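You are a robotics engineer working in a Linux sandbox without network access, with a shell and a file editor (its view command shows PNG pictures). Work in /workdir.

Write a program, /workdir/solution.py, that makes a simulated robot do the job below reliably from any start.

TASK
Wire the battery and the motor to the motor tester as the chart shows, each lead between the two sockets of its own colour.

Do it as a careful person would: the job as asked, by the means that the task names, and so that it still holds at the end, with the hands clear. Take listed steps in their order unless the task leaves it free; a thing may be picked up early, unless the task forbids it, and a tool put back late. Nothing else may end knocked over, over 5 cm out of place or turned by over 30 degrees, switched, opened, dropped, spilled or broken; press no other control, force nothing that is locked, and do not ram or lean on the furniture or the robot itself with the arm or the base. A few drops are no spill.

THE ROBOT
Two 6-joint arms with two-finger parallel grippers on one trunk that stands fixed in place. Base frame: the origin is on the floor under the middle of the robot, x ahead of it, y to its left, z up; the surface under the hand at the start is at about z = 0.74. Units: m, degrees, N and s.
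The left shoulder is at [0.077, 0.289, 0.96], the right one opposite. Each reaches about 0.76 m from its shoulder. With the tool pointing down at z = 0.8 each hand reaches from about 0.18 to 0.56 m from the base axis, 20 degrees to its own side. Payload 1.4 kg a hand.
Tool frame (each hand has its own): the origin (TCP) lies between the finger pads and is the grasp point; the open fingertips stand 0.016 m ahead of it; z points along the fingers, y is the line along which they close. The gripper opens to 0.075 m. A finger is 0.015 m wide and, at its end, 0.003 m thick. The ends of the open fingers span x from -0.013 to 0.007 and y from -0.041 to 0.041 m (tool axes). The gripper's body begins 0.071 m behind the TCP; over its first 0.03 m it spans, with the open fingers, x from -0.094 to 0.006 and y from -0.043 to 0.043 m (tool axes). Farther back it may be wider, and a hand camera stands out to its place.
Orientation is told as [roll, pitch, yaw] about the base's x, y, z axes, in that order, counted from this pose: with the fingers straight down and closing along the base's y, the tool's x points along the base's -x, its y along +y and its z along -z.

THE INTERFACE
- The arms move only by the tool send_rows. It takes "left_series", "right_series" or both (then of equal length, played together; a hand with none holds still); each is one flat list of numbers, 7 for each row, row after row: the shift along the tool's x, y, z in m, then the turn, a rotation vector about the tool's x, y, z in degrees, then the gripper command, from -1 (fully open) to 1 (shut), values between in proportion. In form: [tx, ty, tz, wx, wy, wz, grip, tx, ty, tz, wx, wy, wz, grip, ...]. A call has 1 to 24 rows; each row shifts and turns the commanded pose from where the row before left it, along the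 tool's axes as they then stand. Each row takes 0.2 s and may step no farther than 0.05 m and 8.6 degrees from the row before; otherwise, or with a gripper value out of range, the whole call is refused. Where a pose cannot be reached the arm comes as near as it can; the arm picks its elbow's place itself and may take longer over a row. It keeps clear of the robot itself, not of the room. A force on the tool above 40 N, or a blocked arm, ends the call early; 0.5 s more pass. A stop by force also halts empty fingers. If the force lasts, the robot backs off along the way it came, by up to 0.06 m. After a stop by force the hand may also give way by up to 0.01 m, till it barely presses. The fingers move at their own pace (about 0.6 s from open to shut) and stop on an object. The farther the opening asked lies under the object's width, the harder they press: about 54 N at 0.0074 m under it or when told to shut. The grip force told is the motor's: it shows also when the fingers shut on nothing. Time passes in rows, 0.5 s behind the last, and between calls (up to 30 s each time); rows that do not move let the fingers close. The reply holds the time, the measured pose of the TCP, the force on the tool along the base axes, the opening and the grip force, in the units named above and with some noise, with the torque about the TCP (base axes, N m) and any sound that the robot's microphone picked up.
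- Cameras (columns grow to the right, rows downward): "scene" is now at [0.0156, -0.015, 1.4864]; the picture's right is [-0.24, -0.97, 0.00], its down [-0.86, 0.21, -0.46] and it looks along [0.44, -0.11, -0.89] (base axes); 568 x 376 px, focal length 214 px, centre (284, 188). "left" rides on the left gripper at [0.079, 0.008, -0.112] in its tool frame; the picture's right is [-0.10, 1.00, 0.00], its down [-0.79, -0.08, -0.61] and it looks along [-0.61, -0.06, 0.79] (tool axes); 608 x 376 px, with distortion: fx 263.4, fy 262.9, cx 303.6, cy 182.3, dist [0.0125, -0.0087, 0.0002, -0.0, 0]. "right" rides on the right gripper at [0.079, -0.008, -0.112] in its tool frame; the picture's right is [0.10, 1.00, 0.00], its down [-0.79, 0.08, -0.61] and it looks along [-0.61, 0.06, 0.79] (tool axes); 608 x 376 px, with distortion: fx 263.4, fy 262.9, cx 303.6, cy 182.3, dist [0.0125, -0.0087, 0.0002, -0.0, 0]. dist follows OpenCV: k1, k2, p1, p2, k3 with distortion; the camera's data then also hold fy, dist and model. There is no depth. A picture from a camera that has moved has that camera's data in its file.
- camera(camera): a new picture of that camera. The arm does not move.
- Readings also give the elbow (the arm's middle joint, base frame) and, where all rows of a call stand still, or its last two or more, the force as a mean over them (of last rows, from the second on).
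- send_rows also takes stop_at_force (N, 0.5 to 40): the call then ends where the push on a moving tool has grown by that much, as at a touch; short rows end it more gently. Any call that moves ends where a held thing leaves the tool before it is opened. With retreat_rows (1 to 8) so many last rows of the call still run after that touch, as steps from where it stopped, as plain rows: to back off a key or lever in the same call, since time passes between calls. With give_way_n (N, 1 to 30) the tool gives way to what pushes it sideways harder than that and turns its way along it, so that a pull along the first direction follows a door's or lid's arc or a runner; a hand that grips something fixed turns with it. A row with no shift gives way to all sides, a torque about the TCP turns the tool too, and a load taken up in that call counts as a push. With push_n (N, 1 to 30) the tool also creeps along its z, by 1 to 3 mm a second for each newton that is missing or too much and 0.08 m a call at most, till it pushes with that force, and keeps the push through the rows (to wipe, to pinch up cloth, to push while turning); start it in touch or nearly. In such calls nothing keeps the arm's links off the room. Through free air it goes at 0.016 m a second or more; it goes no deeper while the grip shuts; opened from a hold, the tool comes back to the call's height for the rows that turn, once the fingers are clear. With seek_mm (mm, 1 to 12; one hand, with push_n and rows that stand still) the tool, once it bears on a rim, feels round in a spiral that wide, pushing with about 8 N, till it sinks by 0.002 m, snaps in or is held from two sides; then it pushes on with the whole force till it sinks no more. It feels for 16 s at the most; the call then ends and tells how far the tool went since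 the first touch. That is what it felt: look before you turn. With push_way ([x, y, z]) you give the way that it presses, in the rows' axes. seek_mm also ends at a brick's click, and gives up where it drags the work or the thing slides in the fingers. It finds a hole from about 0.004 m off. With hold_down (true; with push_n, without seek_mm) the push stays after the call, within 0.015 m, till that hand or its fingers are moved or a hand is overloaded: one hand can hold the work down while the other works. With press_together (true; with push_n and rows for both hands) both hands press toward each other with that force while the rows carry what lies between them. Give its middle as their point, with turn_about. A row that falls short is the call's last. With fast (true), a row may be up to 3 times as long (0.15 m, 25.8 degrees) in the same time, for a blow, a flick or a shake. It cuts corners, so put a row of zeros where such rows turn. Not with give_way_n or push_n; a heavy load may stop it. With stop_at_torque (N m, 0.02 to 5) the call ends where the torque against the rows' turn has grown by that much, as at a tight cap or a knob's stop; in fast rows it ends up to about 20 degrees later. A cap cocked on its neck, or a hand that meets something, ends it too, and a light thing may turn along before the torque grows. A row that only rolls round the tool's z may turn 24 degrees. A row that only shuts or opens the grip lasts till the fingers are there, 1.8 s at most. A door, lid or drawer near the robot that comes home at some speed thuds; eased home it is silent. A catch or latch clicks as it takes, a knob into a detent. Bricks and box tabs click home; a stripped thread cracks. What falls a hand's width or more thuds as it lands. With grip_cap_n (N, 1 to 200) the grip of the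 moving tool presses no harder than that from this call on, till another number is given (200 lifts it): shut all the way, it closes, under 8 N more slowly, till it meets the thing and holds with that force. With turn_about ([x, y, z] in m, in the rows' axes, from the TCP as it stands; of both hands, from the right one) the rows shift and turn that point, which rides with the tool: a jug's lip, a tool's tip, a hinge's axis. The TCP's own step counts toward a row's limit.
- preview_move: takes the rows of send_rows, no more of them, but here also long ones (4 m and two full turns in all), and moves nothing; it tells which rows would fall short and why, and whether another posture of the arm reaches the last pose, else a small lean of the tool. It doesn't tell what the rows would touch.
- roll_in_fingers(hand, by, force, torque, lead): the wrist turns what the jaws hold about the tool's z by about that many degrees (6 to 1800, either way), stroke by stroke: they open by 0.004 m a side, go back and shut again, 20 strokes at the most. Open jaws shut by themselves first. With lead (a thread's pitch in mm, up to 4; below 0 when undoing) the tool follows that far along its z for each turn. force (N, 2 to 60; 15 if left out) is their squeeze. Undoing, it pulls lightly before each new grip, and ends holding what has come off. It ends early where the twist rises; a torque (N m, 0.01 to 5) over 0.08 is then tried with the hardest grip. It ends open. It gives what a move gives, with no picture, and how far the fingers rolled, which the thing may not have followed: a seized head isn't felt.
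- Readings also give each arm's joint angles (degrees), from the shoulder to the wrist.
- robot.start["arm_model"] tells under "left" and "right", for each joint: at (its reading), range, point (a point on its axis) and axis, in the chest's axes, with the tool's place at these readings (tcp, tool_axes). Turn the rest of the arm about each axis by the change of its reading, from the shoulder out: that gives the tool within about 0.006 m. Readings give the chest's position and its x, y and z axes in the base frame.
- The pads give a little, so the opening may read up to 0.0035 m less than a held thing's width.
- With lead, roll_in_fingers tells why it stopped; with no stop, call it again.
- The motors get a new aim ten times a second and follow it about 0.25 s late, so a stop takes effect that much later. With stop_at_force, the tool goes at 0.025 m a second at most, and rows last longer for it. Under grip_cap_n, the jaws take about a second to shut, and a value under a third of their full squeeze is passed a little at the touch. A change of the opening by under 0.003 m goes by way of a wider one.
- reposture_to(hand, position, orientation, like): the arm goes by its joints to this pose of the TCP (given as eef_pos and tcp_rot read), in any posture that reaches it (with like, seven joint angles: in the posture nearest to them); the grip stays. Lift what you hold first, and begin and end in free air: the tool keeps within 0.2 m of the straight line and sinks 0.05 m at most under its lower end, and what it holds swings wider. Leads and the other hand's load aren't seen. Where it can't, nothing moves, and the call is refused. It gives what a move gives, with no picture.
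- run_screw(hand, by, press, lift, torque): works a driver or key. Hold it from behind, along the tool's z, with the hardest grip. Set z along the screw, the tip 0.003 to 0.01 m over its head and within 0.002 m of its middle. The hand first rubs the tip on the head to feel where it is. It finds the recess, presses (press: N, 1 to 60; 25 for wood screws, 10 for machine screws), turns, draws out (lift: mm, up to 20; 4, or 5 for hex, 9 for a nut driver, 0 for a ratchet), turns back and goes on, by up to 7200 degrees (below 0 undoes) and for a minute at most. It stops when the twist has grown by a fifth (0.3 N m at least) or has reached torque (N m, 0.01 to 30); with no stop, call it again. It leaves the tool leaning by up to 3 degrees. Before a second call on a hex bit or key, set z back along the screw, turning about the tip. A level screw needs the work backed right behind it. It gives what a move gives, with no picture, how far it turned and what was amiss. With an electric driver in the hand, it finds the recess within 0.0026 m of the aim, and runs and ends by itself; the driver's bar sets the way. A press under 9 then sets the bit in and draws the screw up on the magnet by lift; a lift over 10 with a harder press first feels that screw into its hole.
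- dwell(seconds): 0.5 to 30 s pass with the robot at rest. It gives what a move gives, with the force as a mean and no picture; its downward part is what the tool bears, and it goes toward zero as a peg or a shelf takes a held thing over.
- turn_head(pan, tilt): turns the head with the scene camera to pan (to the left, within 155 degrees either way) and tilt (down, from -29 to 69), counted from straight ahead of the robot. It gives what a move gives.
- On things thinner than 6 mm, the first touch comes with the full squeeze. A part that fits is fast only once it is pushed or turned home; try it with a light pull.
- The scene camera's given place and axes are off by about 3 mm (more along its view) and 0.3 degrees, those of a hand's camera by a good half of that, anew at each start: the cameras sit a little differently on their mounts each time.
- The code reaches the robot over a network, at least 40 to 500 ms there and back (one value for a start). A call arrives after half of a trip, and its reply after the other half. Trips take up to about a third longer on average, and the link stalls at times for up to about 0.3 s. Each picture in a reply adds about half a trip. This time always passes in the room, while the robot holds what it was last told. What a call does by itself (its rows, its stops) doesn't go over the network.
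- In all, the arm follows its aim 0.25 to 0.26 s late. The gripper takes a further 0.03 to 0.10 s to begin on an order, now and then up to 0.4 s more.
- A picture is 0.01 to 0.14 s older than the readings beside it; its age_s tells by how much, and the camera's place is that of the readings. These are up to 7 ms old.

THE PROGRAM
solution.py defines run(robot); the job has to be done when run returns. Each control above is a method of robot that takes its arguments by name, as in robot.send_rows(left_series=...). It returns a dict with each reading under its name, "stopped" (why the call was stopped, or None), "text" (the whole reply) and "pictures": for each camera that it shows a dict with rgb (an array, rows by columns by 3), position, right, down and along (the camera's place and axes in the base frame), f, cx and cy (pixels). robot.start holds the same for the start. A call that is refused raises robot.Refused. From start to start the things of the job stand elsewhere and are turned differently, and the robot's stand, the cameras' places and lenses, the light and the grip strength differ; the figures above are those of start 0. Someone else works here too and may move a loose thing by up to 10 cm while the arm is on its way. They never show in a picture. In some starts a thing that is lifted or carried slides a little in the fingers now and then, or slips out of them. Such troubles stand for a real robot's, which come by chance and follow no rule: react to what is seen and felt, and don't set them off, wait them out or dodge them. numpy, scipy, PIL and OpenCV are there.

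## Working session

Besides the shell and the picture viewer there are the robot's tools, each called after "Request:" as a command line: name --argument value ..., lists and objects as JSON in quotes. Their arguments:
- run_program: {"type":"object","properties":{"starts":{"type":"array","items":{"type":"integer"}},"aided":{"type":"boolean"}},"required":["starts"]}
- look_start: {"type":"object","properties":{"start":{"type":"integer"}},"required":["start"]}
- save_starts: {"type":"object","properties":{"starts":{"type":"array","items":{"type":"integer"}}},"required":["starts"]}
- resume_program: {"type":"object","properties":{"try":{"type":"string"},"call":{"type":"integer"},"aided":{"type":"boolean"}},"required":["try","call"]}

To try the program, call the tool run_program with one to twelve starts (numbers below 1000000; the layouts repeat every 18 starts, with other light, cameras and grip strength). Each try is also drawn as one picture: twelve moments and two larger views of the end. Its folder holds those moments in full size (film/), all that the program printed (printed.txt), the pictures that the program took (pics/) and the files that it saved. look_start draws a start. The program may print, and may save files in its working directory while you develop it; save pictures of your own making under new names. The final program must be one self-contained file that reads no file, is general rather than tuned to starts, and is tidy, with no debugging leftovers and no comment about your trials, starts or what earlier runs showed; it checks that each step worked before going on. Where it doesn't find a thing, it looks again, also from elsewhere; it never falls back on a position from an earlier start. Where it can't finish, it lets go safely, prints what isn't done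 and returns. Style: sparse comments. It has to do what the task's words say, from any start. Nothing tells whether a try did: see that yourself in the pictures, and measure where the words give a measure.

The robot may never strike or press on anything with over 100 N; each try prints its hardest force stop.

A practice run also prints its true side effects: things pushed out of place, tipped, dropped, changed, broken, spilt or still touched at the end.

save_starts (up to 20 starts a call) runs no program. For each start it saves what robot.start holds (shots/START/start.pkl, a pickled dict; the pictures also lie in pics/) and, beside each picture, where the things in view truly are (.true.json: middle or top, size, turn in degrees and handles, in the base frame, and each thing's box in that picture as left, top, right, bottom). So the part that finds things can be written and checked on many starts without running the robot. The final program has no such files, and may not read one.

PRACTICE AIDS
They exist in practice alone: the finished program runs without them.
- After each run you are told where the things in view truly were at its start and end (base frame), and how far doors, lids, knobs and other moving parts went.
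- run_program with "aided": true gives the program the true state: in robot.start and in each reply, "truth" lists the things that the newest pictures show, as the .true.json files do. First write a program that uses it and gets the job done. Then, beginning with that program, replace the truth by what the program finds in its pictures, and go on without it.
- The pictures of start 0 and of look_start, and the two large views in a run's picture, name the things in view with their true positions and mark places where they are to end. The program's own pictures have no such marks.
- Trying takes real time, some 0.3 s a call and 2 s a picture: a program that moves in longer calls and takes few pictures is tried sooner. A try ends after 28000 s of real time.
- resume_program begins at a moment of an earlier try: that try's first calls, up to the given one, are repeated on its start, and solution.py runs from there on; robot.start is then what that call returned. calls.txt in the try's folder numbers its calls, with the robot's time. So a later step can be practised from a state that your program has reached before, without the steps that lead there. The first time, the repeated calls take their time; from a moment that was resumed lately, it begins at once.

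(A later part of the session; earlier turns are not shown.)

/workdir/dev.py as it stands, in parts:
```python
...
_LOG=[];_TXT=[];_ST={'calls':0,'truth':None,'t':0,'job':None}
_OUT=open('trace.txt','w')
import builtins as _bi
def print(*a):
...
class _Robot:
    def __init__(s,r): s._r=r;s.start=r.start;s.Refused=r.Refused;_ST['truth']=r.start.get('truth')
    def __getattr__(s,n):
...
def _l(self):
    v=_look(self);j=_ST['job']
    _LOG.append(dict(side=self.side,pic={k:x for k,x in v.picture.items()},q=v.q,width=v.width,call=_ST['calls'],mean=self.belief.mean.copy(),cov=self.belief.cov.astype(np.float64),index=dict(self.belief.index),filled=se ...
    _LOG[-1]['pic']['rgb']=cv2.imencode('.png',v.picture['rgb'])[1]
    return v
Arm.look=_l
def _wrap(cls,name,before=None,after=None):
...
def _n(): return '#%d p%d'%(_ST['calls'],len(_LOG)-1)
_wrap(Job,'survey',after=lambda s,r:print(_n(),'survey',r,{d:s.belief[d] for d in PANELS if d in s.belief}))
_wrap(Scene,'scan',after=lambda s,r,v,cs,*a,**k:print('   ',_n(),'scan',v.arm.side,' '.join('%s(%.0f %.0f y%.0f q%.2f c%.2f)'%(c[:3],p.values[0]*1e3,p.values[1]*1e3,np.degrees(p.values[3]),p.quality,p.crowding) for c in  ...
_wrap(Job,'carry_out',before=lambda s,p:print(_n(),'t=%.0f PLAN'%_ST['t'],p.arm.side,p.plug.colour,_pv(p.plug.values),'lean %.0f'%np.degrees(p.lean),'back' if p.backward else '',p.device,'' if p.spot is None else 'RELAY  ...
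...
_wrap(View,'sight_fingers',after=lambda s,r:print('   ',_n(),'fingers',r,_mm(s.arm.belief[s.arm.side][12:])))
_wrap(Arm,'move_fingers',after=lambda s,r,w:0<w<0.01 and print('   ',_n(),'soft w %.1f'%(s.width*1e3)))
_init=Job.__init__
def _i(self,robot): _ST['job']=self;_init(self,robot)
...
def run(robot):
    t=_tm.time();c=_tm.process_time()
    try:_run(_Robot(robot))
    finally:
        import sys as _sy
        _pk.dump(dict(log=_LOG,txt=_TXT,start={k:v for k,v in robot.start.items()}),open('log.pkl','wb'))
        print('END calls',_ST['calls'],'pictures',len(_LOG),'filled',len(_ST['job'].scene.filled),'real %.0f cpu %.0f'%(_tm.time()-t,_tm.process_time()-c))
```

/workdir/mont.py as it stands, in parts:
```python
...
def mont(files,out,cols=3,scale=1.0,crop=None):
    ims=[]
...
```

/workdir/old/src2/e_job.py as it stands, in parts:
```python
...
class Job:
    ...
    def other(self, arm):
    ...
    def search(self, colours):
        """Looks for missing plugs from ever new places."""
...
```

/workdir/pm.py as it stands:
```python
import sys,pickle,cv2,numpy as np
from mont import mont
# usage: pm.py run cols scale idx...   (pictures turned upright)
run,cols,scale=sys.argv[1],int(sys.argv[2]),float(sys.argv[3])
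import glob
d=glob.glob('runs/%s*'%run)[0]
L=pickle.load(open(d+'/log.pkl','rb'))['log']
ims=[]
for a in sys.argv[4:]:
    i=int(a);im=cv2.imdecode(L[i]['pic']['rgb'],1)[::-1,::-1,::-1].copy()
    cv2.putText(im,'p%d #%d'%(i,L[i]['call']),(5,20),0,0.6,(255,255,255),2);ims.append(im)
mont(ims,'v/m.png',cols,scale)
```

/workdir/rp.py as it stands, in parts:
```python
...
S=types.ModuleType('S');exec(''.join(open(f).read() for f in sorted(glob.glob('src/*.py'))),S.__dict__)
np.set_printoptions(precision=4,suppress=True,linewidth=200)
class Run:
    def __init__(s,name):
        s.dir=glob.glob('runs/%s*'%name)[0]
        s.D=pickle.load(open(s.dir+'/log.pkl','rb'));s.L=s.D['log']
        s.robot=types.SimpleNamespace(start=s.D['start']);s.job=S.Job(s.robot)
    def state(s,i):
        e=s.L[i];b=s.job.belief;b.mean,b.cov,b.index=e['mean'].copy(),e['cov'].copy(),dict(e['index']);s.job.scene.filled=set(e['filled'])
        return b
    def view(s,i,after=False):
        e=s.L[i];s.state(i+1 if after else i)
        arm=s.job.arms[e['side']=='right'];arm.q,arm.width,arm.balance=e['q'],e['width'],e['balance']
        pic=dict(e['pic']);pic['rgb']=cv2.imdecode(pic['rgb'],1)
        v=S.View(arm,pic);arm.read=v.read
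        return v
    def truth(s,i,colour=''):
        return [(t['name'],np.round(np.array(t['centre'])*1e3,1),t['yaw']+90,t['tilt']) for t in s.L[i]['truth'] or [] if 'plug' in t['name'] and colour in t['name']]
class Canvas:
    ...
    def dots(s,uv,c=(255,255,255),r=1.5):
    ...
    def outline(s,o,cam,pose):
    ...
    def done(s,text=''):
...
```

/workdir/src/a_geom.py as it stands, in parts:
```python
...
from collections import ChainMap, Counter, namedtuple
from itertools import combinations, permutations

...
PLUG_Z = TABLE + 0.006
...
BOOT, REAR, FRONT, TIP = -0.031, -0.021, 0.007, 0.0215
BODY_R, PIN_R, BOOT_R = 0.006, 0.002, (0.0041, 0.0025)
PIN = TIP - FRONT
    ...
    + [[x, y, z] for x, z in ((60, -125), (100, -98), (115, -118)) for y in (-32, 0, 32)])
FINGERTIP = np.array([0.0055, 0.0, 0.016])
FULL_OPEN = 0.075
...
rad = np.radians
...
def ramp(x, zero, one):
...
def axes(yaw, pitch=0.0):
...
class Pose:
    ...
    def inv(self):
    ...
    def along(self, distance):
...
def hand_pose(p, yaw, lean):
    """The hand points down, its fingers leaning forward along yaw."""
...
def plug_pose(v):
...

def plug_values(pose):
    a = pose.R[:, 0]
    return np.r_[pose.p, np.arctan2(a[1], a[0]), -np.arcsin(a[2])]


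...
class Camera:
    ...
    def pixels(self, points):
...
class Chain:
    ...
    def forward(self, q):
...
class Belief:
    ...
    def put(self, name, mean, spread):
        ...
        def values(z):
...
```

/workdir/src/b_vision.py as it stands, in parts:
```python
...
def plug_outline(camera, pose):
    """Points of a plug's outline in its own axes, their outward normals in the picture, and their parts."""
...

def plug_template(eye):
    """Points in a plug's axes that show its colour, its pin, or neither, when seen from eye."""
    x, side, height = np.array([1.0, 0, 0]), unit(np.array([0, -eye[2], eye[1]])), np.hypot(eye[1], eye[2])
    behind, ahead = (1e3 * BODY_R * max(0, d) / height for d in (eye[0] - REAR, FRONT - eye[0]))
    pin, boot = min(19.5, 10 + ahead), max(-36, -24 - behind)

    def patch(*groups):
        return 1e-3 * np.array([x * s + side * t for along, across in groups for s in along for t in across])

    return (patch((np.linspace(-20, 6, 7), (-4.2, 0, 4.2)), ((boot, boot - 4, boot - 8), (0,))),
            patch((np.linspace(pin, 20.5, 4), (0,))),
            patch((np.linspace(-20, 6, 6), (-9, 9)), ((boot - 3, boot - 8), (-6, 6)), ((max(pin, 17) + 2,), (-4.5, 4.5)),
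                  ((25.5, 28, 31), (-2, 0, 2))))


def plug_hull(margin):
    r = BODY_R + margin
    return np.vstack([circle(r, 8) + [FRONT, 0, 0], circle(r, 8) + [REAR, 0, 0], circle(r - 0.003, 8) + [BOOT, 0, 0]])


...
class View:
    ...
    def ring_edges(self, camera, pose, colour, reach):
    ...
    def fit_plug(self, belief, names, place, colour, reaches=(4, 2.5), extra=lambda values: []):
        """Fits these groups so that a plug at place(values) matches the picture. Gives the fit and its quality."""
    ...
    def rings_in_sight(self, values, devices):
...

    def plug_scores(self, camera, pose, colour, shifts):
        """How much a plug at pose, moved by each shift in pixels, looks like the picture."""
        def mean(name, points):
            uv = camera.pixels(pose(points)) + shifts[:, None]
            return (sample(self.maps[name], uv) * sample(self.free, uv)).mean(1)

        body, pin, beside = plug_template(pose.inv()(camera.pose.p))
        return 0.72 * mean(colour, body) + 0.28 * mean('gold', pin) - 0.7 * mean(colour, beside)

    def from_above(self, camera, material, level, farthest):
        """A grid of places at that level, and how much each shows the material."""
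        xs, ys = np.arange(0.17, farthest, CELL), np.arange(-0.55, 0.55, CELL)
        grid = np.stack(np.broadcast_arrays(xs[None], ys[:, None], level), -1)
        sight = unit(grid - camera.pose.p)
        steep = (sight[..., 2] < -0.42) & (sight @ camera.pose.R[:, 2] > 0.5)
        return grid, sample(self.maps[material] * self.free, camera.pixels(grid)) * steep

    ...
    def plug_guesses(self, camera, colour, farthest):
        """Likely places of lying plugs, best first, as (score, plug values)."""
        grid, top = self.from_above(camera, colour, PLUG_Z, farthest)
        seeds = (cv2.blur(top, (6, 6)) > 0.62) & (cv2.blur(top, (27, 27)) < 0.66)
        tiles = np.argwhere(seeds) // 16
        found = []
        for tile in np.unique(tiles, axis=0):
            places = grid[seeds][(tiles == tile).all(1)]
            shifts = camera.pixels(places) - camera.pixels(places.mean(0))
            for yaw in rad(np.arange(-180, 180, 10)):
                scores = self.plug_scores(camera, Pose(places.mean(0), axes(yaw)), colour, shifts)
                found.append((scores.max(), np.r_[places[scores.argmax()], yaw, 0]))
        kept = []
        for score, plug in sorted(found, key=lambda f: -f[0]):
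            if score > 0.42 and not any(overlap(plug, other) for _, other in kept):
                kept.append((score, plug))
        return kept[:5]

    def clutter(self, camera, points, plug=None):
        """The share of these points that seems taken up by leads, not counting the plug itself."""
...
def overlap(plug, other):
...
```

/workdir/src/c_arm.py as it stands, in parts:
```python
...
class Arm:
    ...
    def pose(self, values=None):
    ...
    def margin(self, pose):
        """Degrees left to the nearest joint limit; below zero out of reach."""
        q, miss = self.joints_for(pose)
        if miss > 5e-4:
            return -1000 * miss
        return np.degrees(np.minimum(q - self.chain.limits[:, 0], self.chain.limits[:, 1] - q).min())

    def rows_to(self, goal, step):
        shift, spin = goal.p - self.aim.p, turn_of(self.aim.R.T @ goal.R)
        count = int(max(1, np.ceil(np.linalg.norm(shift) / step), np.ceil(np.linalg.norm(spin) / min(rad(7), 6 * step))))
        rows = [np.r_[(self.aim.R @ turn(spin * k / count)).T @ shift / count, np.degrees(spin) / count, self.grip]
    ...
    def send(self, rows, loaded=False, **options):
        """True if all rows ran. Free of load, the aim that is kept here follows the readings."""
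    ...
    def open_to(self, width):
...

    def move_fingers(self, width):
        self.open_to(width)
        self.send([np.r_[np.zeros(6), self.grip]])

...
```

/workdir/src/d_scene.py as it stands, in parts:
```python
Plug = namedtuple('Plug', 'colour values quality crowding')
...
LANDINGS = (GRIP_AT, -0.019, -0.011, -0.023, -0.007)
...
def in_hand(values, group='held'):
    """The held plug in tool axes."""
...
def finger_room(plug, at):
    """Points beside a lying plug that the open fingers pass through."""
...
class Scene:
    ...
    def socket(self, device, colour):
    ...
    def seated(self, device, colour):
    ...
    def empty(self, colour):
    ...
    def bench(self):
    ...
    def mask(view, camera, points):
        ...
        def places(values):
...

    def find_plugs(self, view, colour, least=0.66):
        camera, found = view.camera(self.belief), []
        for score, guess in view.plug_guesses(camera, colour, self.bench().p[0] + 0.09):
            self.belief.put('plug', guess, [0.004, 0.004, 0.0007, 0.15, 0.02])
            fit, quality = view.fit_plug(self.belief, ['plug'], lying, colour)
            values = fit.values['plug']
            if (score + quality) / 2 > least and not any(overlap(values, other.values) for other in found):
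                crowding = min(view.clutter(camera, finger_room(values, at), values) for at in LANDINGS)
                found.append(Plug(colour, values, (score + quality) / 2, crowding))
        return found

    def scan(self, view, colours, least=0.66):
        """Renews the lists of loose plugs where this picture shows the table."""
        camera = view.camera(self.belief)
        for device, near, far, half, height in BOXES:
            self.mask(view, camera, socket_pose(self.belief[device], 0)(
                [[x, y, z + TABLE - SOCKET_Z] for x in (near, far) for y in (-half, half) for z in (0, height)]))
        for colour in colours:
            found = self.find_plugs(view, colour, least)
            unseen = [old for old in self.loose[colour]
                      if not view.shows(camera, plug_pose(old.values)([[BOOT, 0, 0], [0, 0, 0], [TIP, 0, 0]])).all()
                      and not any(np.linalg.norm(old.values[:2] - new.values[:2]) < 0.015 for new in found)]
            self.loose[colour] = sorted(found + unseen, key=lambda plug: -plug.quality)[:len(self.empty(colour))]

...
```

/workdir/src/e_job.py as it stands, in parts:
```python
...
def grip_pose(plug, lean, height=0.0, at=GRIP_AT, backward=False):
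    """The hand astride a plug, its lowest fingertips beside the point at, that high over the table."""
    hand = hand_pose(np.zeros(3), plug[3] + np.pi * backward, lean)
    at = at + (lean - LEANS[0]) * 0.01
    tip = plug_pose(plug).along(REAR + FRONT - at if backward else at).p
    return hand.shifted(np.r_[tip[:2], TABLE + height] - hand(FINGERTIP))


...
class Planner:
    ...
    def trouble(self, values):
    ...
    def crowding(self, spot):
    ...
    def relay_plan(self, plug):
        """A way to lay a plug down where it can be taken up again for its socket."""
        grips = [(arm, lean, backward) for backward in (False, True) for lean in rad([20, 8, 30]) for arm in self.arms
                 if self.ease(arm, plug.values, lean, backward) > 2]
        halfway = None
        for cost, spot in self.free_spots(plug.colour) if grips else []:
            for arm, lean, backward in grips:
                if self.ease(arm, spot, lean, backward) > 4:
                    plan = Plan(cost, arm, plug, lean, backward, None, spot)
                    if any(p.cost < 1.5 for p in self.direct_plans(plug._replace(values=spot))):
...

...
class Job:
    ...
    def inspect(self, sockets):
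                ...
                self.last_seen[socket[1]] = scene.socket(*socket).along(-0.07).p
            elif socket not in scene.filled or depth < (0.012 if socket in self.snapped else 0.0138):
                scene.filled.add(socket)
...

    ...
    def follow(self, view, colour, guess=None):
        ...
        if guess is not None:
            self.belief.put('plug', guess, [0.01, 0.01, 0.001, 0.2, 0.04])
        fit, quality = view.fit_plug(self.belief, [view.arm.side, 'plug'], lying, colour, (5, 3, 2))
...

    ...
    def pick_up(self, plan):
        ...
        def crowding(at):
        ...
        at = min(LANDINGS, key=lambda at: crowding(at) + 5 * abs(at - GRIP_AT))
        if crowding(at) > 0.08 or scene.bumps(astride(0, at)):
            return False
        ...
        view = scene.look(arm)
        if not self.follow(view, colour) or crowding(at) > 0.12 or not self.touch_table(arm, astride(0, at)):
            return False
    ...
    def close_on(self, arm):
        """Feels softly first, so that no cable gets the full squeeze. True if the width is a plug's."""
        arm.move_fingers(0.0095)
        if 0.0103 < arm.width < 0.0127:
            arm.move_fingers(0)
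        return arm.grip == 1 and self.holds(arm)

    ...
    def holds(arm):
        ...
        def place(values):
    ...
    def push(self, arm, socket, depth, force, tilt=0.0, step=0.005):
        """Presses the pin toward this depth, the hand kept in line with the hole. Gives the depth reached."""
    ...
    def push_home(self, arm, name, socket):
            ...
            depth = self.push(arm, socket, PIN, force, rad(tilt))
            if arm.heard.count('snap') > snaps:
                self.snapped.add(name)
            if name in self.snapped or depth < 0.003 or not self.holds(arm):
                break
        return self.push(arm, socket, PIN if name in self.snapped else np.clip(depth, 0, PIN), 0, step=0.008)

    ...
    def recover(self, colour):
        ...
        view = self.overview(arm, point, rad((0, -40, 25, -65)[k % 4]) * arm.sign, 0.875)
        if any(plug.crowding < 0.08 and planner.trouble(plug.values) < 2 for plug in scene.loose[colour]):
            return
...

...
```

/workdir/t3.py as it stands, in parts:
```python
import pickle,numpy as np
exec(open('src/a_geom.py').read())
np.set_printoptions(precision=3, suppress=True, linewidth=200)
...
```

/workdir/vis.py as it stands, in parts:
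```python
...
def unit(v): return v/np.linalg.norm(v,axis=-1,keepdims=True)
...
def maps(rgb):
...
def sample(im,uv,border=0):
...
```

```bash
cd /workdir; cat > t18.py <<'E'
import pickle,re,numpy as np
O=pickle.load(open('runs/014_start5/prev.pkl','rb'))
D=[]
for side,y,yaw,lean,h,poses,t in O:
    m=re.search(r'\(row (\d+): ([^;]*); short by ([\d.]+) m and ([\d.]+)',t)
    if not m: print(side,y,yaw,lean,h,t[:40]);continue
    k=int(m[1])-1;p,R=poses[k];cam=p+R@[0.085,0,-0.112]
    print(side,y,yaw,lean,h,'x=%.3f'%p[0],m[2][-22:],m[3],m[4],np.round(cam,3))
    D.append((side,p,R,m[2],float(m[3])))
E
python3 t18.py
```

```text
left 0.0 0 -10 0 every row is in reach
left 0.0 0 -10 0.03 every row is in reach
left 0.0 0 -10 0.06 every row is in reach
left 0.0 0 -10 0.1 every row is in reach
left 0.0 0 5 0 x=0.256  meet the robot's body 0.011 0.0 [0.162 0.    0.86 ]
left 0.0 0 5 0.03 every row is in reach
left 0.0 0 5 0.06 every row is in reach
left 0.0 0 5 0.1 every row is in reach
left 0.0 0 20 0 x=0.296  meet the robot's body 0.005 0.0 [0.178 0.    0.832]
left 0.0 0 20 0.03 x=0.280  meet the robot's body 0.008 0.0 [0.162 0.    0.862]
left 0.0 0 20 0.06 x=0.176  meet the robot's body 0.009 0.0 [0.058 0.    0.892]
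left 0.0 0 20 0.1 every row is in reach
left 0.0 0 32 0 x=0.304  meet the robot's body 0.011 0.0 [0.173 0.    0.806]
left 0.0 0 32 0.03 x=0.304  meet the robot's body 0.011 0.0 [0.173 0.    0.836]
left 0.0 0 32 0.06 x=0.296  meet the robot's body 0.003 0.0 [0.165 0.    0.866]
left 0.0 0 32 0.1 every row is in reach
left 0.0 -40 -10 0 x=0.176  meet the robot's body 0.007 0.0 [0.127 0.041 0.881]
left 0.0 -40 -10 0.045 x=0.176  meet the robot's body 0.007 0.0 [0.127 0.041 0.926]
left 0.0 -40 5 0 x=0.232  meet the robot's body 0.009 0.0 [0.16  0.061 0.86 ]
left 0.0 -40 5 0.045 x=0.184  meet the robot's body 0.01 0.0 [0.112 0.061 0.905]
left 0.0 -40 20 0 x=0.264  meet the robot's body 0.006 0.0 [0.173 0.076 0.832]
left 0.0 -40 20 0.045 x=0.200  meet the robot's body 0.007 0.0 [0.109 0.076 0.877]
left 0.0 -40 32 0 x=0.272  meet the robot's body 0.008 0.0 [0.171 0.084 0.806]
left 0.0 -40 32 0.045 x=0.272  meet the robot's body 0.008 0.0 [0.171 0.084 0.851]
left 0.0 40 -10 0 x=0.176  meet the robot's body 0.006 0.0 [ 0.127 -0.041  0.881]
left 0.0 40 -10 0.045 x=0.176  meet the robot's body 0.006 0.0 [ 0.127 -0.041  0.926]
left 0.0 40 5 0 x=0.240  meet the robot's body 0.01 0.0 [ 0.168 -0.061  0.86 ]
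left 0.0 40 5 0.045 x=0.184  meet the robot's body 0.009 0.0 [ 0.112 -0.061  0.905]
left 0.0 40 20 0 x=0.272  meet the robot's body 0.01 0.0 [ 0.181 -0.076  0.832]
left 0.0 40 20 0.045 x=0.200  meet the robot's body 0.005 0.0 [ 0.109 -0.076  0.877]
left 0.0 40 32 0 x=0.288  meet the robot's body 0.003 0.0 [ 0.187 -0.084  0.806]
left 0.0 40 32 0.045 x=0.288  meet the robot's body 0.003 0.0 [ 0.187 -0.084  0.851]
left 0.0 -75 -10 0 x=0.192  meet the robot's body 0.004 0.0 [0.175 0.062 0.881]
left 0.0 -75 -10 0.045 x=0.192  meet the robot's body 0.004 0.0 [0.175 0.062 0.926]
left 0.0 -75 5 0 x=0.192  meet the robot's body 0.009 0.0 [0.168 0.091 0.86 ]
left 0.0 -75 5 0.045 x=0.192  meet the robot's body 0.008 0.0 [0.168 0.091 0.905]
left 0.0 -75 20 0 x=0.200  meet the robot's body 0.006 0.0 [0.169 0.114 0.832]
left 0.0 -75 20 0.045 x=0.200  meet the robot's body 0.004 0.0 [0.169 0.114 0.877]
left 0.0 -75 32 0 x=0.200  meet the robot's body 0.01 0.0 [0.166 0.127 0.806]
left 0.0 -75 32 0.045 x=0.200  meet the robot's body 0.007 0.0 [0.166 0.127 0.851]
left 0.0 75 -10 0 x=0.280 (1 is at the shoulder) 0.009 0.0 [ 0.263 -0.062  0.881]
left 0.0 75 -10 0.045 x=0.280 (1 is at the shoulder) 0.009 0.0 [ 0.263 -0.062  0.926]
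left 0.0 75 5 0 x=0.328 (1 is at the shoulder) 0.01 1.0 [ 0.304 -0.091  0.86 ]
left 0.0 75 5 0.045 x=0.328 (1 is at the shoulder) 0.01 1.0 [ 0.304 -0.091  0.905]
left 0.0 75 20 0 x=0.360 (1 is at the shoulder) 0.01 4.0 [ 0.329 -0.114  0.832]
left 0.0 75 20 0.045 x=0.360 (1 is at the shoulder) 0.008 4.0 [ 0.329 -0.114  0.877]
left 0.0 75 32 0 x=0.360 (1 is at the shoulder) 0.021 10.0 [ 0.326 -0.127  0.806]
left 0.0 75 32 0.045 x=0.360 (1 is at the shoulder) 0.017 10.0 [ 0.326 -0.127  0.851]
left 0.12 0 -10 0 every row is in reach
left 0.12 0 -10 0.03 every row is in reach
left 0.12 0 -10 0.06 every row is in reach
left 0.12 0 -10 0.1 every row is in reach
left 0.12 0 5 0 x=0.256  meet the robot's body 0.01 0.0 [0.162 0.12  0.86 ]
left 0.12 0 5 0.03 every row is in reach
left 0.12 0 5 0.06 every row is in reach
left 0.12 0 5 0.1 every row is in reach
left 0.12 0 20 0 x=0.296  meet the robot's body 0.005 0.0 [0.178 0.12  0.832]
left 0.12 0 20 0.03 x=0.280  meet the robot's body 0.01 0.0 [0.162 0.12  0.862]
left 0.12 0 20 0.06 x=0.176  meet the robot's body 0.01 0.0 [0.058 0.12  0.892]
left 0.12 0 20 0.1 every row is in reach
left 0.12 0 32 0 x=0.312  meet the robot's body 0.003 0.0 [0.181 0.12  0.806]
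left 0.12 0 32 0.03 x=0.312  meet the robot's body 0.003 0.0 [0.181 0.12  0.836]
left 0.12 0 32 0.06 x=0.296  meet the robot's body 0.003 0.0 [0.165 0.12  0.866]
left 0.12 0 32 0.1 every row is in reach
left 0.12 -40 -10 0 x=0.176  meet the robot's body 0.007 0.0 [0.127 0.161 0.881]
left 0.12 -40 -10 0.045 x=0.176  meet the robot's body 0.007 0.0 [0.127 0.161 0.926]
left 0.12 -40 5 0 x=0.232  meet the robot's body 0.009 0.0 [0.16  0.181 0.86 ]
left 0.12 -40 5 0.045 x=0.184  meet the robot's body 0.01 0.0 [0.112 0.181 0.905]
left 0.12 -40 20 0 x=0.264  meet the robot's body 0.006 0.0 [0.173 0.196 0.832]
left 0.12 -40 20 0.045 x=0.200  meet the robot's body 0.007 0.0 [0.109 0.196 0.877]
left 0.12 -40 32 0 x=0.272  meet the robot's body 0.008 0.0 [0.171 0.204 0.806]
left 0.12 -40 32 0.045 x=0.272  meet the robot's body 0.008 0.0 [0.171 0.204 0.851]
left 0.12 40 -10 0 x=0.176  meet the robot's body 0.006 0.0 [0.127 0.079 0.881]
left 0.12 40 -10 0.045 x=0.176  meet the robot's body 0.006 0.0 [0.127 0.079 0.926]
left 0.12 40 5 0 x=0.248  meet the robot's body 0.003 0.0 [0.176 0.059 0.86 ]
left 0.12 40 5 0.045 x=0.184  meet the robot's body 0.009 0.0 [0.112 0.059 0.905]
left 0.12 40 20 0 x=0.272  meet the robot's body 0.01 0.0 [0.181 0.044 0.832]
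left 0.12 40 20 0.045 x=0.200  meet the robot's body 0.005 0.0 [0.109 0.044 0.877]
left 0.12 40 32 0 x=0.288  meet the robot's body 0.003 0.0 [0.187 0.036 0.806]
left 0.12 40 32 0.045 x=0.288  meet the robot's body 0.003 0.0 [0.187 0.036 0.851]
left 0.12 -75 -10 0 x=0.192  meet the robot's body 0.004 0.0 [0.175 0.182 0.881]
left 0.12 -75 -10 0.045 x=0.192  meet the robot's body 0.004 0.0 [0.175 0.182 0.926]
left 0.12 -75 5 0 x=0.192  meet the robot's body 0.009 0.0 [0.168 0.211 0.86 ]
left 0.12 -75 5 0.045 x=0.192  meet the robot's body 0.008 0.0 [0.168 0.211 0.905]
left 0.12 -75 20 0 x=0.200  meet the robot's body 0.006 0.0 [0.169 0.234 0.832]
left 0.12 -75 20 0.045 x=0.200  meet the robot's body 0.004 0.0 [0.169 0.234 0.877]
left 0.12 -75 32 0 x=0.200  meet the robot's body 0.01 0.0 [0.166 0.247 0.806]
left 0.12 -75 32 0.045 x=0.200  meet the robot's body 0.007 0.0 [0.166 0.247 0.851]
left 0.12 75 -10 0 x=0.192  meet the robot's body 0.01 0.0 [0.175 0.058 0.881]
left 0.12 75 -10 0.045 x=0.184  meet the robot's body 0.012 0.0 [0.167 0.058 0.926]
left 0.12 75 5 0 x=0.208 (1 is at the shoulder) 0.008 0.0 [0.184 0.029 0.86 ]
left 0.12 75 5 0.045 x=0.208 (1 is at the shoulder) 0.008 0.0 [0.184 0.029 0.905]
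left 0.12 75 20 0 x=0.272 (1 is at the shoulder) 0.008 0.0 [0.241 0.006 0.832]
left 0.12 75 20 0.045 x=0.272 (1 is at the shoulder) 0.008 0.0 [0.241 0.006 0.877]
left 0.12 75 32 0 x=0.344 (1 is at the shoulder) 0.007 0.0 [ 0.31  -0.007  0.806]
left 0.12 75 32 0.045 x=0.344 (1 is at the shoulder) 0.007 0.0 [ 0.31  -0.007  0.851]
left 0.3 0 -10 0 x=0.176  meet the robot's body 0.007 0.0 [0.112 0.3   0.881]
left 0.3 0 -10 0.03 x=0.184  meet the robot's body 0.012 0.0 [0.12  0.3   0.911]
left 0.3 0 -10 0.06 x=0.200  meet the robot's body 0.006 0.0 [0.136 0.3   0.941]
left 0.3 0 -10 0.1 x=0.200  meet the robot's body 0.006 0.0 [0.136 0.3   0.981]
left 0.3 0 5 0 x=0.256  meet the robot's body 0.01 0.0 [0.162 0.3   0.86 ]
left 0.3 0 5 0.03 x=0.208  meet the robot's body 0.007 0.0 [0.114 0.3   0.89 ]
left 0.3 0 5 0.06 x=0.224  meet the robot's body 0.008 0.0 [0.13 0.3  0.92]
left 0.3 0 5 0.1 x=0.232  meet the robot's body 0.006 0.0 [0.138 0.3   0.96 ]
left 0.3 0 20 0 x=0.296  meet the robot's body 0.005 0.0 [0.178 0.3   0.832]
left 0.3 0 20 0.03 x=0.280  meet the robot's body 0.009 0.0 [0.162 0.3   0.862]
left 0.3 0 20 0.06 x=0.232  meet the robot's body 0.008 0.0 [0.114 0.3   0.892]
left 0.3 0 20 0.1 x=0.256  meet the robot's body 0.007 0.0 [0.138 0.3   0.932]
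left 0.3 0 32 0 x=0.304  meet the robot's body 0.011 0.0 [0.173 0.3   0.806]
left 0.3 0 32 0.03 x=0.304  meet the robot's body 0.011 0.0 [0.173 0.3   0.836]
left 0.3 0 32 0.06 x=0.288  meet the robot's body 0.009 0.0 [0.157 0.3   0.866]
left 0.3 0 32 0.1 x=0.256  meet the robot's body 0.009 0.0 [0.125 0.3   0.906]
left 0.3 30 -10 0 every row is in reach
left 0.3 30 -10 0.045 x=0.184  meet the robot's body 0.011 0.0 [0.128 0.268 0.926]
left 0.3 30 5 0 x=0.248  meet the robot's body 0.01 0.0 [0.166 0.253 0.86 ]
left 0.3 30 5 0.045 x=0.184  meet the robot's body 0.012 0.0 [0.102 0.253 0.905]
left 0.3 30 20 0 x=0.280  meet the robot's body 0.011 0.0 [0.178 0.241 0.832]
left 0.3 30 20 0.045 x=0.224  meet the robot's body 0.003 0.0 [0.122 0.241 0.877]
left 0.3 30 32 0 x=0.296  meet the robot's body 0.008 0.0 [0.182 0.234 0.806]
left 0.3 30 32 0.045 x=0.296  meet the robot's body 0.008 0.0 [0.182 0.234 0.851]
right 0.05 0 -10 0 every row is in reach
right 0.05 0 -10 0.03 every row is in reach
right 0.05 0 -10 0.06 every row is in reach
right 0.05 0 -10 0.1 x=0.360 (1 is at the shoulder) 0.006 1.0 [0.296 0.05  0.981]
right 0.05 0 5 0 x=0.256  meet the robot's body 0.01 0.0 [0.162 0.05  0.86 ]
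right 0.05 0 5 0.03 every row is in reach
right 0.05 0 5 0.06 every row is in reach
right 0.05 0 5 0.1 every row is in reach
right 0.05 0 20 0 x=0.296  meet the robot's body 0.006 0.0 [0.178 0.05  0.832]
right 0.05 0 20 0.03 x=0.280  meet the robot's body 0.008 0.0 [0.162 0.05  0.862]
right 0.05 0 20 0.06 x=0.176  meet the robot's body 0.01 0.0 [0.058 0.05  0.892]
right 0.05 0 20 0.1 every row is in reach
right 0.05 0 32 0 x=0.312  meet the robot's body 0.003 0.0 [0.181 0.05  0.806]
right 0.05 0 32 0.03 x=0.304  meet the robot's body 0.011 0.0 [0.173 0.05  0.836]
right 0.05 0 32 0.06 x=0.288  meet the robot's body 0.01 0.0 [0.157 0.05  0.866]
right 0.05 0 32 0.1 every row is in reach
right 0.05 30 -10 0 x=0.360 (1 is at the shoulder) 0.004 1.0 [0.304 0.018 0.881]
right 0.05 30 -10 0.045 x=0.360 (1 is at the shoulder) 0.011 2.0 [0.304 0.018 0.926]
right 0.05 30 5 0 x=0.248  meet the robot's body 0.004 0.0 [0.166 0.003 0.86 ]
right 0.05 30 5 0.045 x=0.184  meet the robot's body 0.007 0.0 [0.102 0.003 0.905]
right 0.05 30 20 0 x=0.280  meet the robot's body 0.003 0.0 [ 0.178 -0.009  0.832]
right 0.05 30 20 0.045 x=0.200  meet the robot's body 0.004 0.0 [ 0.098 -0.009  0.877]
right 0.05 30 32 0 x=0.288  meet the robot's body 0.007 0.0 [ 0.174 -0.016  0.806]
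right 0.05 30 32 0.045 x=0.288  meet the robot's body 0.007 0.0 [ 0.174 -0.016  0.851]
right -0.2 0 -10 0 every row is in reach
right -0.2 0 -10 0.03 every row is in reach
right -0.2 0 -10 0.06 every row is in reach
right -0.2 0 -10 0.1 every row is in reach
right -0.2 0 5 0 x=0.256  meet the robot's body 0.01 0.0 [ 0.162 -0.2    0.86 ]
right -0.2 0 5 0.03 x=0.176  meet the robot's body 0.01 0.0 [ 0.082 -0.2    0.89 ]
right -0.2 0 5 0.06 every row is in reach
right -0.2 0 5 0.1 every row is in reach
right -0.2 0 20 0 x=0.296  meet the robot's body 0.006 0.0 [ 0.178 -0.2    0.832]
right -0.2 0 20 0.03 x=0.280  meet the robot's body 0.008 0.0 [ 0.162 -0.2    0.862]
right -0.2 0 20 0.06 x=0.200  meet the robot's body 0.009 0.0 [ 0.082 -0.2    0.892]
right -0.2 0 20 0.1 every row is in reach
right -0.2 0 32 0 x=0.312  meet the robot's body 0.004 0.0 [ 0.181 -0.2    0.806]
right -0.2 0 32 0.03 x=0.312  meet the robot's body 0.004 0.0 [ 0.181 -0.2    0.836]
right -0.2 0 32 0.06 x=0.288  meet the robot's body 0.01 0.0 [ 0.157 -0.2    0.866]
right -0.2 0 32 0.1 every row is in reach
right -0.2 30 -10 0 every row is in reach
right -0.2 30 -10 0.045 every row is in reach
right -0.2 30 5 0 x=0.248  meet the robot's body 0.004 0.0 [ 0.166 -0.247  0.86 ]
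right -0.2 30 5 0.045 x=0.184  meet the robot's body 0.007 0.0 [ 0.102 -0.247  0.905]
right -0.2 30 20 0 x=0.272  meet the robot's body 0.011 0.0 [ 0.17  -0.259  0.832]
right -0.2 30 20 0.045 x=0.216  meet the robot's body 0.005 0.0 [ 0.114 -0.259  0.877]
right -0.2 30 32 0 x=0.288  meet the robot's body 0.007 0.0 [ 0.174 -0.266  0.806]
right -0.2 30 32 0.045 x=0.288  meet the robot's body 0.007 0.0 [ 0.174 -0.266  0.851]
```

```bash
cd /workdir; cp -r src old/src3; python3 - <<'E'
import re
def sub(f,a,b,n=1):
    s=open(f).read();assert s.count(a)>=1,(f,a);open(f,'w').write(s.replace(a,b) if n==0 else s.replace(a,b,n))
# body clearance
sub('src/c_arm.py','''            return -1000 * miss
        return np''','''            return -1000 * miss
        hand = self.chain.forward(q)[0]
        x, _, z = hand(CAMERA_END)
        if hand.p[0] < 0.215 or x < (0.196 if z < 0.876 else 0.145):
            return -1
        return np''')
sub('src/c_arm.py','''"""Degrees left to the nearest joint limit; below zero out of reach."""''','''"""Degrees left to the nearest joint limit; below zero out of reach or too near the robot's body."""''')
sub('src/a_geom.py','''FINGERTIP =''','''CAMERA_END = np.array([0.085, 0.0, -0.112])
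FINGERTIP =''')
sub('src/c_arm.py','''    def move_fingers(self, width):
        self.open_to(width)
        self.send([np.r_[np.zeros(6), self.grip]])''','''    def move_fingers(self, width, force=200):
        self.open_to(width)
        self.send([np.r_[np.zeros(6), self.grip]], grip_cap_n=force)''')
sub('src/e_job.py','''        arm.move_fingers(0.0095)
        if 0.0103 < arm.width < 0.0127:
            arm.move_fingers(0)
        return arm.grip == 1 and self.holds(arm)''','''        arm.move_fingers(0, 8)
        if not 0.0103 < arm.width < 0.0133:
            return False
        arm.move_fingers(0)
        return self.holds(arm)''')
# snap heard late
sub('src/e_job.py','''            if arm.heard.count('snap') > snaps:
                self.snapped.add(name)
            if name in self.snapped or depth < 0.003 or not self.holds(arm):
                break
        return self.push(arm, socket, PIN if name in self.snapped else np.clip(depth, 0, PIN), 0, step=0.008)''','''            if arm.heard.count('snap') > snaps or depth < 0.003 or not self.holds(arm):
                break
        depth = self.push(arm, socket, PIN if arm.heard.count('snap') > snaps else np.clip(depth, 0, PIN), 0, step=0.008)
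        if arm.heard.count('snap') > snaps:
            self.snapped.add(name)
        return depth''')
sub('src/e_job.py','''depth < (0.012 if socket in self.snapped else 0.0138)''','''depth < (0.0105 if socket in self.snapped else 0.0138)''')
# tolerance
sub('src/e_job.py','''        if crowding(at) > 0.08 or scene''','''        allowed = 0.15 + 0.07 * self.planner.trouble(plug.values)
        if crowding(at) > allowed or scene''')
sub('src/e_job.py','''crowding(at) > 0.12 or not''','''crowding(at) > allowed + 0.06 or not''')
sub('src/e_job.py','''if any(plug.crowding < 0.08 and''','''if any(plug.crowding < 0.15 and''')
# tilted plugs
sub('src/a_geom.py','''def plug_values(pose):''','''def resting(place, yaw, pitch):
    """Values of a plug on the table, its rear lifted by its cable."""
    return np.r_[place[:2], PLUG_Z + 0.006 * pitch, yaw, pitch]


def plug_values(pose):''')
sub('src/b_vision.py','''            for yaw in rad(np.arange(-180, 180, 10)):
                scores = self.plug_scores(camera, Pose(places.mean(0), axes(yaw)), colour, shifts)
                found.append((scores.max(), np.r_[places[scores.argmax()], yaw, 0]))''','''            for yaw, pitch in product(rad(np.arange(-180, 180, 10)), rad([0, 18])):
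                scores = self.plug_scores(camera, plug_pose(resting(places.mean(0), yaw, pitch)), colour, shifts)
                found.append((scores.max() - 0.25 * pitch, resting(places[scores.argmax()], yaw, pitch)))''')
sub('src/a_geom.py','combinations, permutations','combinations, permutations, product')
sub('src/d_scene.py','''[0.004, 0.004, 0.0007, 0.15, 0.02])''','''[0.004, 0.004, 0.0007, 0.15, 0.02 + 0.25 * guess[4]])''')
sub('src/e_job.py','''            self.belief.put('plug', guess, [0.01, 0.01, 0.001, 0.2, 0.04])''','''            self.belief.put('plug', guess, [0.01, 0.01, 0.001, 0.2, 0.04 + 0.15 * abs(guess[4])])''')
sub('src/e_job.py','''    hand = hand_pose(np.zeros(3), plug[3] + np.pi * backward, lean)
''','''    tilt = plug[4] * ramp(plug[4], rad(4), rad(10))
    hand = hand_pose(np.zeros(3), plug[3] + np.pi * backward, lean + (tilt if backward else -tilt))
''')
sub('src/e_job.py','rad([20, 8, 30])','rad([20, 8, 30, -4])')

# dev
s=open('dev.py').read()
s=s.replace("_OUT=open('trace.txt','w')","import os as _os\n_OUT=open('trace.txt','w');_os.makedirs('log',exist_ok=True)")
s=s.replace("""    _LOG[-1]['pic']['rgb']=cv2.imencode('.png',v.picture['rgb'])[1]
""","""    _LOG[-1]['pic']['rgb']=cv2.imencode('.png',v.picture['rgb'])[1]
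    _pk.dump(_LOG[-1],open('log/%04d.pkl'%(len(_LOG)-1),'wb'));_LOG[-1]=None
""")
s=s.replace("dict(log=_LOG,txt","dict(n=len(_LOG),txt")
s=s.replace("_wrap(Arm,'move_fingers',after=lambda s,r,w:0<w<0.01 and print('   ',_n(),'soft w %.1f'%(s.width*1e3)))","_wrap(Arm,'move_fingers',after=lambda s,r,w,f=200:f<200 and print('   ',_n(),'soft w %.1f'%(s.width*1e3)))")
s=s.replace("_init=Job.__init__","""def _cap(s,*a):
    if _ST['t']>_CAP: raise _ST['Refused']('time cap')
_CAP=1300
_wrap(Planner,'choose',before=_cap)
_init=Job.__init__""")
s=s.replace("s._r=r;s.start","_ST['Refused']=r.Refused;s._r=r;s.start")
s=s.replace("'%s(%.0f %.0f y%.0f q%.2f c%.2f)'%(c[:3],p.values[0]*1e3,p.values[1]*1e3,np.degrees(p.values[3]),p.quality,p.crowding)","'%s(%.0f %.0f y%.0f%s q%.2f c%.2f)'%(c[:3],p.values[0]*1e3,p.values[1]*1e3,np.degrees(p.values[3]),' p%.0f'%np.degrees(p.values[4]) if p.values[4]>0.1 else '',p.quality,p.crowding)")
open('dev.py','w').write(s)
s=open('rp.py').read()
s=s.replace("""        s.D=pickle.load(open(s.dir+'/log.pkl','rb'));s.L=s.D['log']""","""        s.D=pickle.load(open(s.dir+'/log.pkl','rb'));s.L=s.D.get('log') or Lazy(s.dir)""")
s=s.replace("class Run:","""class Lazy:
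    def __init__(s,d): s.d=d;s.n=len(glob.glob(d+'/log/*.pkl'))
    def __len__(s): return s.n
    def __getitem__(s,i):
        if i>=s.n: raise IndexError
        return pickle.load(open(s.d+'/log/%04d.pkl'%i,'rb'))
class Run:""")
s=s.replace("s.state(i+1 if after else i)","s.state(min(i+1,len(s.L)-1) if after else i)")
open('rp.py','w').write(s)
s=open('pm.py').read()
s=s.replace("d=glob.glob('runs/%s*'%run)[0]","d=sorted(glob.glob('runs/%s*'%run),key=len)[0]").replace("L=pickle.load(open(d+'/log.pkl','rb'))['log']","from rp import Lazy\nL=pickle.load(open(d+'/log.pkl','rb')).get('log') or Lazy(d)")
open('pm.py','w').write(s)
sub('rp.py',"glob.glob('runs/%s*'%name)[0]","sorted(glob.glob('runs/%s*'%name),key=len)[0]")
E
cat > t19.py <<'E'
from rp import *
import time
R=Run('013_start1');j=R.job
for i in (4,6,7,13,14,20,27,44):
    v=R.view(i,True);j.scene.loose={c:[] for c in S.COLOURS};t=time.time();j.scene.scan(v,[c for c in S.COLOURS if j.scene.empty(c)])
    print(i,'%.1fs'%(time.time()-t),' '.join('%s(%.0f %.0f y%.0f p%.0f q%.2f)'%(c[:3],*(p.values[:2]*1e3),*np.degrees(p.values[3:]),p.quality) for c in S.COLOURS for p in j.scene.loose[c]))
print(R.L[10]['truth'][1])
E
python3 t19.py
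```

```text
4 1.4s red(425 95 y6 p0 q0.98) red(430 48 y6 p0 q0.95) bla(370 225 y12 p8 q0.78) blu(402 15 y2 p0 q0.97) blu(403 -33 y2 p0 q0.95) yel(390 -103 y-10 p0 q0.95) yel(382 -150 y-11 p9 q0.80) ora(454 181 y2 p0 q0.99) ora(455 133 y1 p0 q0.97)
6 1.0s red(425 45 y3 p9 q0.94) red(421 92 y4 p9 q0.91) bla(364 224 y5 p10 q0.88) bla(360 270 y7 p8 q0.82) blu(399 -35 y-3 p9 q0.88) blu(398 11 y-2 p9 q0.73) yel(388 -108 y-9 p0 q0.94) ora(449 129 y1 p0 q0.98) ora(447 177 y1 p0 q0.98)
7 1.0s red(418 92 y7 p0 q1.00) red(424 44 y6 p0 q0.97) blu(397 -36 y2 p1 q0.98) blu(395 12 y2 p0 q0.96) yel(385 -107 y-10 p0 q0.91) yel(363 -151 y168 p-1 q0.78) ora(448 130 y2 p1 q1.00) ora(446 177 y2 p1 q0.98)
13 1.3s red(419 92 y7 p0 q0.99) red(425 44 y7 p0 q0.98) bla(363 225 y6 p1 q0.93) blu(409 17 y61 p11 q0.88) yel(388 -107 y-9 p0 q0.90) yel(364 -152 y170 p-0 q0.78) ora(447 178 y1 p0 q1.00) ora(449 130 y1 p-0 q0.97)
14 1.0s red(424 44 y7 p0 q0.94) blu(409 18 y65 p1 q0.85) ora(454 125 y31 p15 q0.87) ora(447 129 y1 p0 q0.84)
20 1.2s red(420 92 y7 p0 q0.98) red(425 45 y7 p0 q0.96) bla(364 225 y5 p1 q0.93) bla(360 273 y5 p1 q0.93) yel(378 -154 y-9 p0 q0.92) yel(388 -107 y-10 p0 q0.86) ora(449 131 y1 p-0 q0.99) ora(448 178 y1 p0 q0.98)
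27 1.3s red(416 96 y7 p0 q0.97) red(423 49 y7 p15 q0.72) yel(385 -124 y-84 p0 q0.92) ora(445 134 y1 p0 q1.00) ora(443 183 y1 p0 q0.99)
44 0.9s red(421 49 y8 p0 q0.90) red(415 96 y7 p0 q0.85) ora(432 155 y51 p12 q0.96)
{'name': 'black plug', 'centre': [0.371, 0.272, 0.746], 'size': [0.012, 0.012, 0.042], 'yaw': -86.0, 'tilt': 90, 'foot_top_z': [0.74, 0.752]}
```

```bash
cd /workdir; python3 pm.py 013_start1 2 1.1 7 13 14 27
```

```text
(no output)
```

View /workdir/v/m.png

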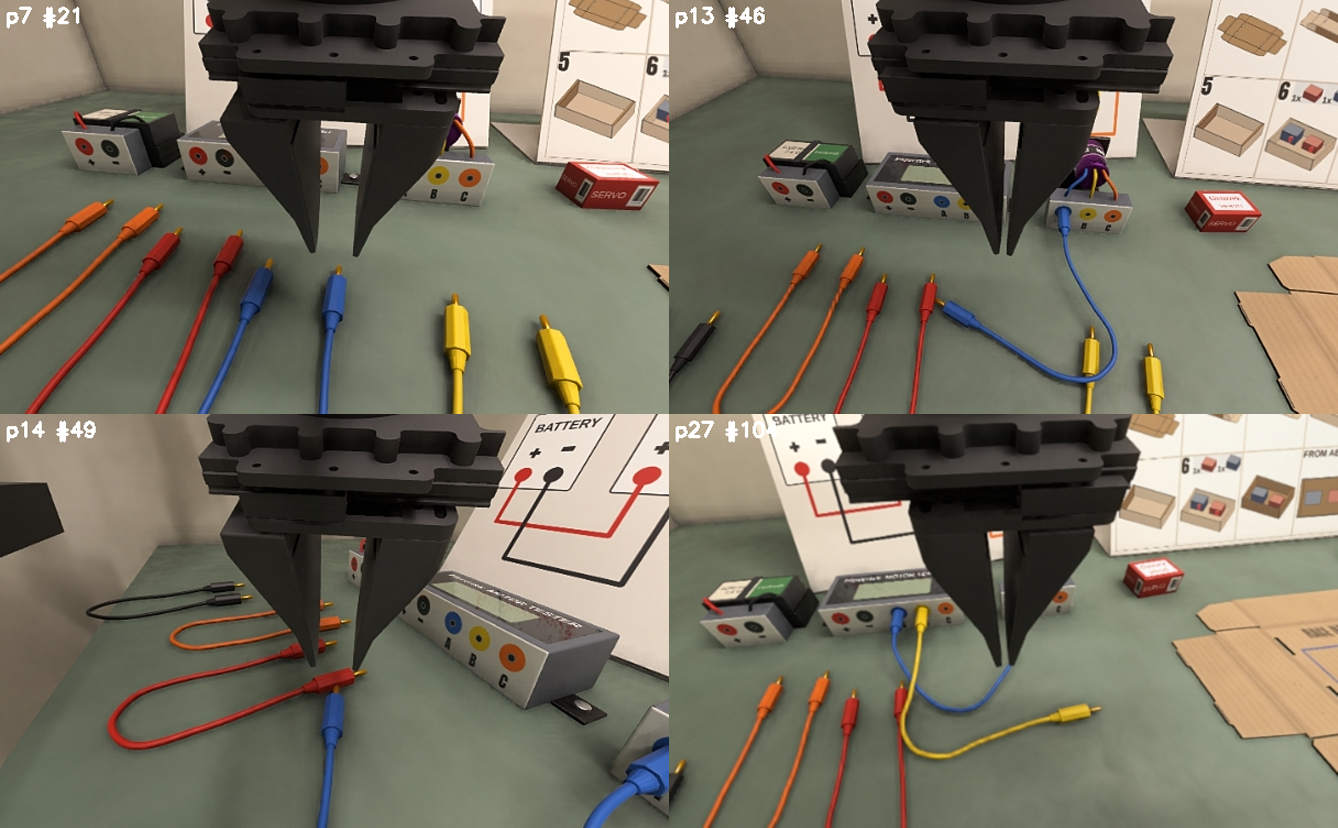

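```bash
cd /workdir; cat > ed.py <<'E'
def sub(f,a,b,n=1):
    f=f if '.' in f else __import__('glob').glob('src/%s_*.py'%f)[0]
    s=open(f).read();assert s.count(a)==1 or (n==0 and s.count(a)),(f,s.count(a),a);open(f,'w').write(s.replace(a,b))
def between(f,a,b,new):
    f=f if '.' in f else __import__('glob').glob('src/%s_*.py'%f)[0]
    s=open(f).read();assert s.count(a)==1,(f,s.count(a),a);i=s.index(a);k=s.index(b,i+1) if b else len(s);open(f,'w').write(s[:i]+new+s[k:])
E
python3 - <<'E'
from ed import *
between('b','def plug_template','def plug_hull','''def plug_template(eye):
    """Points in a plug's axes, seen from eye: on its body, on its pin, beside it, behind it and ahead of it."""
    x, side, height = np.array([1.0, 0, 0]), unit(np.array([0, -eye[2], eye[1]])), np.hypot(eye[1], eye[2])
    behind, ahead = (1e3 * BODY_R * max(0, d) / height for d in (eye[0] - REAR, FRONT - eye[0]))
    pin, boot = min(19.5, 10 + ahead), max(-36, -24 - behind)

    def patch(*groups):
        return 1e-3 * np.array([x * s + side * t for along, across in groups for s in along for t in across])

    return (patch((np.linspace(-20, 6, 7), (-4.2, 0, 4.2)), ((boot, boot - 4, boot - 8), (0,))),
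            patch((np.linspace(pin, 20.5, 4), (0,))),
            patch((np.linspace(-20, 6, 6), (-9, 9)), ((boot - 3, boot - 8), (-6, 6)), ((max(pin, 17) + 2,), (-4.5, 4.5))),
            patch(((-40, -44, -48), (-3, 0, 3))), patch(((26, 30, 34), (-3, 0, 3))))


''')
between('b','    def plug_scores','    def from_above','''    def plug_scores(self, camera, pose, colour, shifts):
        """How much a plug at pose, moved by each shift in pixels, looks like the picture."""
        def seen(name, points, hidden=0.0):
            uv = camera.pixels(pose(points)) + shifts[:, None]
            free = sample(self.free, uv)
            return sample(self.maps[name], uv) * free + hidden * (1 - free)

        body, pin, beside, behind, ahead = plug_template(pose.inv()(camera.pose.p))
        tail, nose = (seen(colour, points, 0.5).reshape(-1, 3, 3).max(2).mean(1) for points in (behind, ahead))
        return (0.64 * seen(colour, body).mean(1) + 0.24 * seen('gold', pin).mean(1) + 0.12 * tail
                - 0.55 * seen(colour, beside).mean(1) - 0.3 * nose)

''')
between('d','    def find_plugs','    def scan','''    def find_plugs(self, view, colour, least):
        camera, found = view.camera(self.belief), []
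        for score, guess in view.plug_guesses(camera, colour, self.bench().p[0] + 0.09):
            quality = 0
            for pitch in (0, rad(18)):
                self.belief.put('plug', resting(guess, guess[3], pitch), [0.004, 0.004, 0.0007, 0.15, 0.02 + 0.25 * pitch])
                fit, match = view.fit_plug(self.belief, ['plug'], lying, colour)
                if match > quality + 0.12 or pitch == 0:
                    quality, values = match, fit.values['plug']
            if (score + quality) / 2 > least and not any(overlap(values, other.values) for other in found):
                crowding = min(view.clutter(camera, finger_room(values, at), values) for at in LANDINGS)
                found.append(Plug(colour, values, (score + quality) / 2, crowding))
        return found

''')
E
python3 t19.py
```

```text
4 1.8s red(425 95 y6 p0 q0.98) red(430 48 y6 p0 q0.95) bla(370 227 y6 p0 q0.76) blu(402 15 y2 p0 q0.96) blu(403 -33 y2 p0 q0.94) yel(390 -103 y-10 p0 q0.92) yel(382 -150 y-8 p0 q0.85) ora(454 181 y2 p0 q0.99) ora(455 133 y1 p0 q0.97)
6 1.3s red(421 91 y7 p0 q0.94) red(426 44 y7 p0 q0.89) bla(364 224 y5 p0 q0.86) bla(360 271 y6 p0 q0.81) blu(399 -37 y1 p1 q0.91) blu(398 10 y3 p0 q0.79) yel(388 -108 y-9 p0 q0.94) ora(449 129 y1 p0 q0.98) ora(447 177 y1 p0 q0.98)
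7 1.3s red(418 92 y7 p0 q1.00) red(424 44 y6 p0 q0.97) blu(397 -36 y2 p1 q0.98) blu(395 12 y2 p0 q0.96) yel(385 -107 y-10 p0 q0.91) yel(376 -154 y-10 p0 q0.90) ora(448 130 y2 p1 q1.00) ora(447 177 y2 p1 q0.98)
13 1.7s red(419 92 y7 p0 q0.99) red(425 44 y7 p0 q0.98) bla(363 225 y6 p1 q0.90) blu(409 18 y65 p1 q0.84) yel(388 -107 y-9 p0 q0.89) yel(379 -155 y-9 p-0 q0.83) ora(447 178 y1 p0 q1.00) ora(449 130 y1 p-0 q0.97)
14 1.2s red(424 44 y7 p0 q0.94) blu(409 18 y65 p1 q0.87) ora(454 125 y31 p15 q0.84) ora(447 129 y1 p0 q0.73)
20 1.6s red(420 92 y7 p0 q0.99) red(425 45 y7 p0 q0.97) bla(364 225 y5 p1 q0.93) bla(359 273 y6 p1 q0.89) yel(378 -154 y-9 p0 q0.90) yel(388 -107 y-9 p0 q0.88) ora(449 131 y1 p-0 q0.99) ora(448 178 y1 p0 q0.98)
27 1.7s red(416 96 y7 p0 q0.97) red(422 49 y7 p0 q0.69) yel(385 -125 y-84 p0 q0.89) ora(445 134 y1 p0 q1.00) ora(443 183 y1 p0 q0.99)
44 1.2s red(421 49 y8 p0 q0.89) red(415 96 y7 p0 q0.86) ora(432 154 y54 p0 q0.95)
{'name': 'black plug', 'centre': [0.371, 0.272, 0.746], 'size': [0.012, 0.012, 0.042], 'yaw': -86.0, 'tilt': 90, 'foot_top_z': [0.74, 0.752]}
```

```bash
cd /workdir; cat > ringv.py <<'E'
from rp import *
# usage: ringv.py run idx...  : ring and held-plug fits, enlarged
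R=Run(sys.argv[1]);j=R.job;ims=[]
for a in sys.argv[2:]:
    i=int(a);v=R.view(i,True);b=j.belief;cam=v.camera(b);sc=j.scene
    for so in sc.filled: sc.mask(v,cam,sc.seated(*so)(S.plug_hull(0.002)))
    held=v.hand(b)@S.in_hand(b);c=cam.pixels(held.along(S.TIP).p).astype(int)
    C=Canvas(v,(c[0]-110,c[1]-60,c[0]+110,c[1]+50),5)
    for d,col in v.rings_in_sight(b,S.PANELS):
        o=v.ring_edges(cam,sc.socket(d,col),col,2);C.outline(o,cam,sc.socket(d,col));C.dots(cam.pixels(sc.socket(d,col).p),(255,255,0))
    C.dots(cam.pixels(held(S.plug_outline(cam,held)[0])),(0,255,255),1.2)
    ims.append(C.done('p%d'%i))
mont(ims,'v/m.png',1 if len(ims)<4 else 2,1 if len(ims)<4 else 0.7)
E
python3 ringv.py 013_start1 48 49
```

```text
(no output)
```

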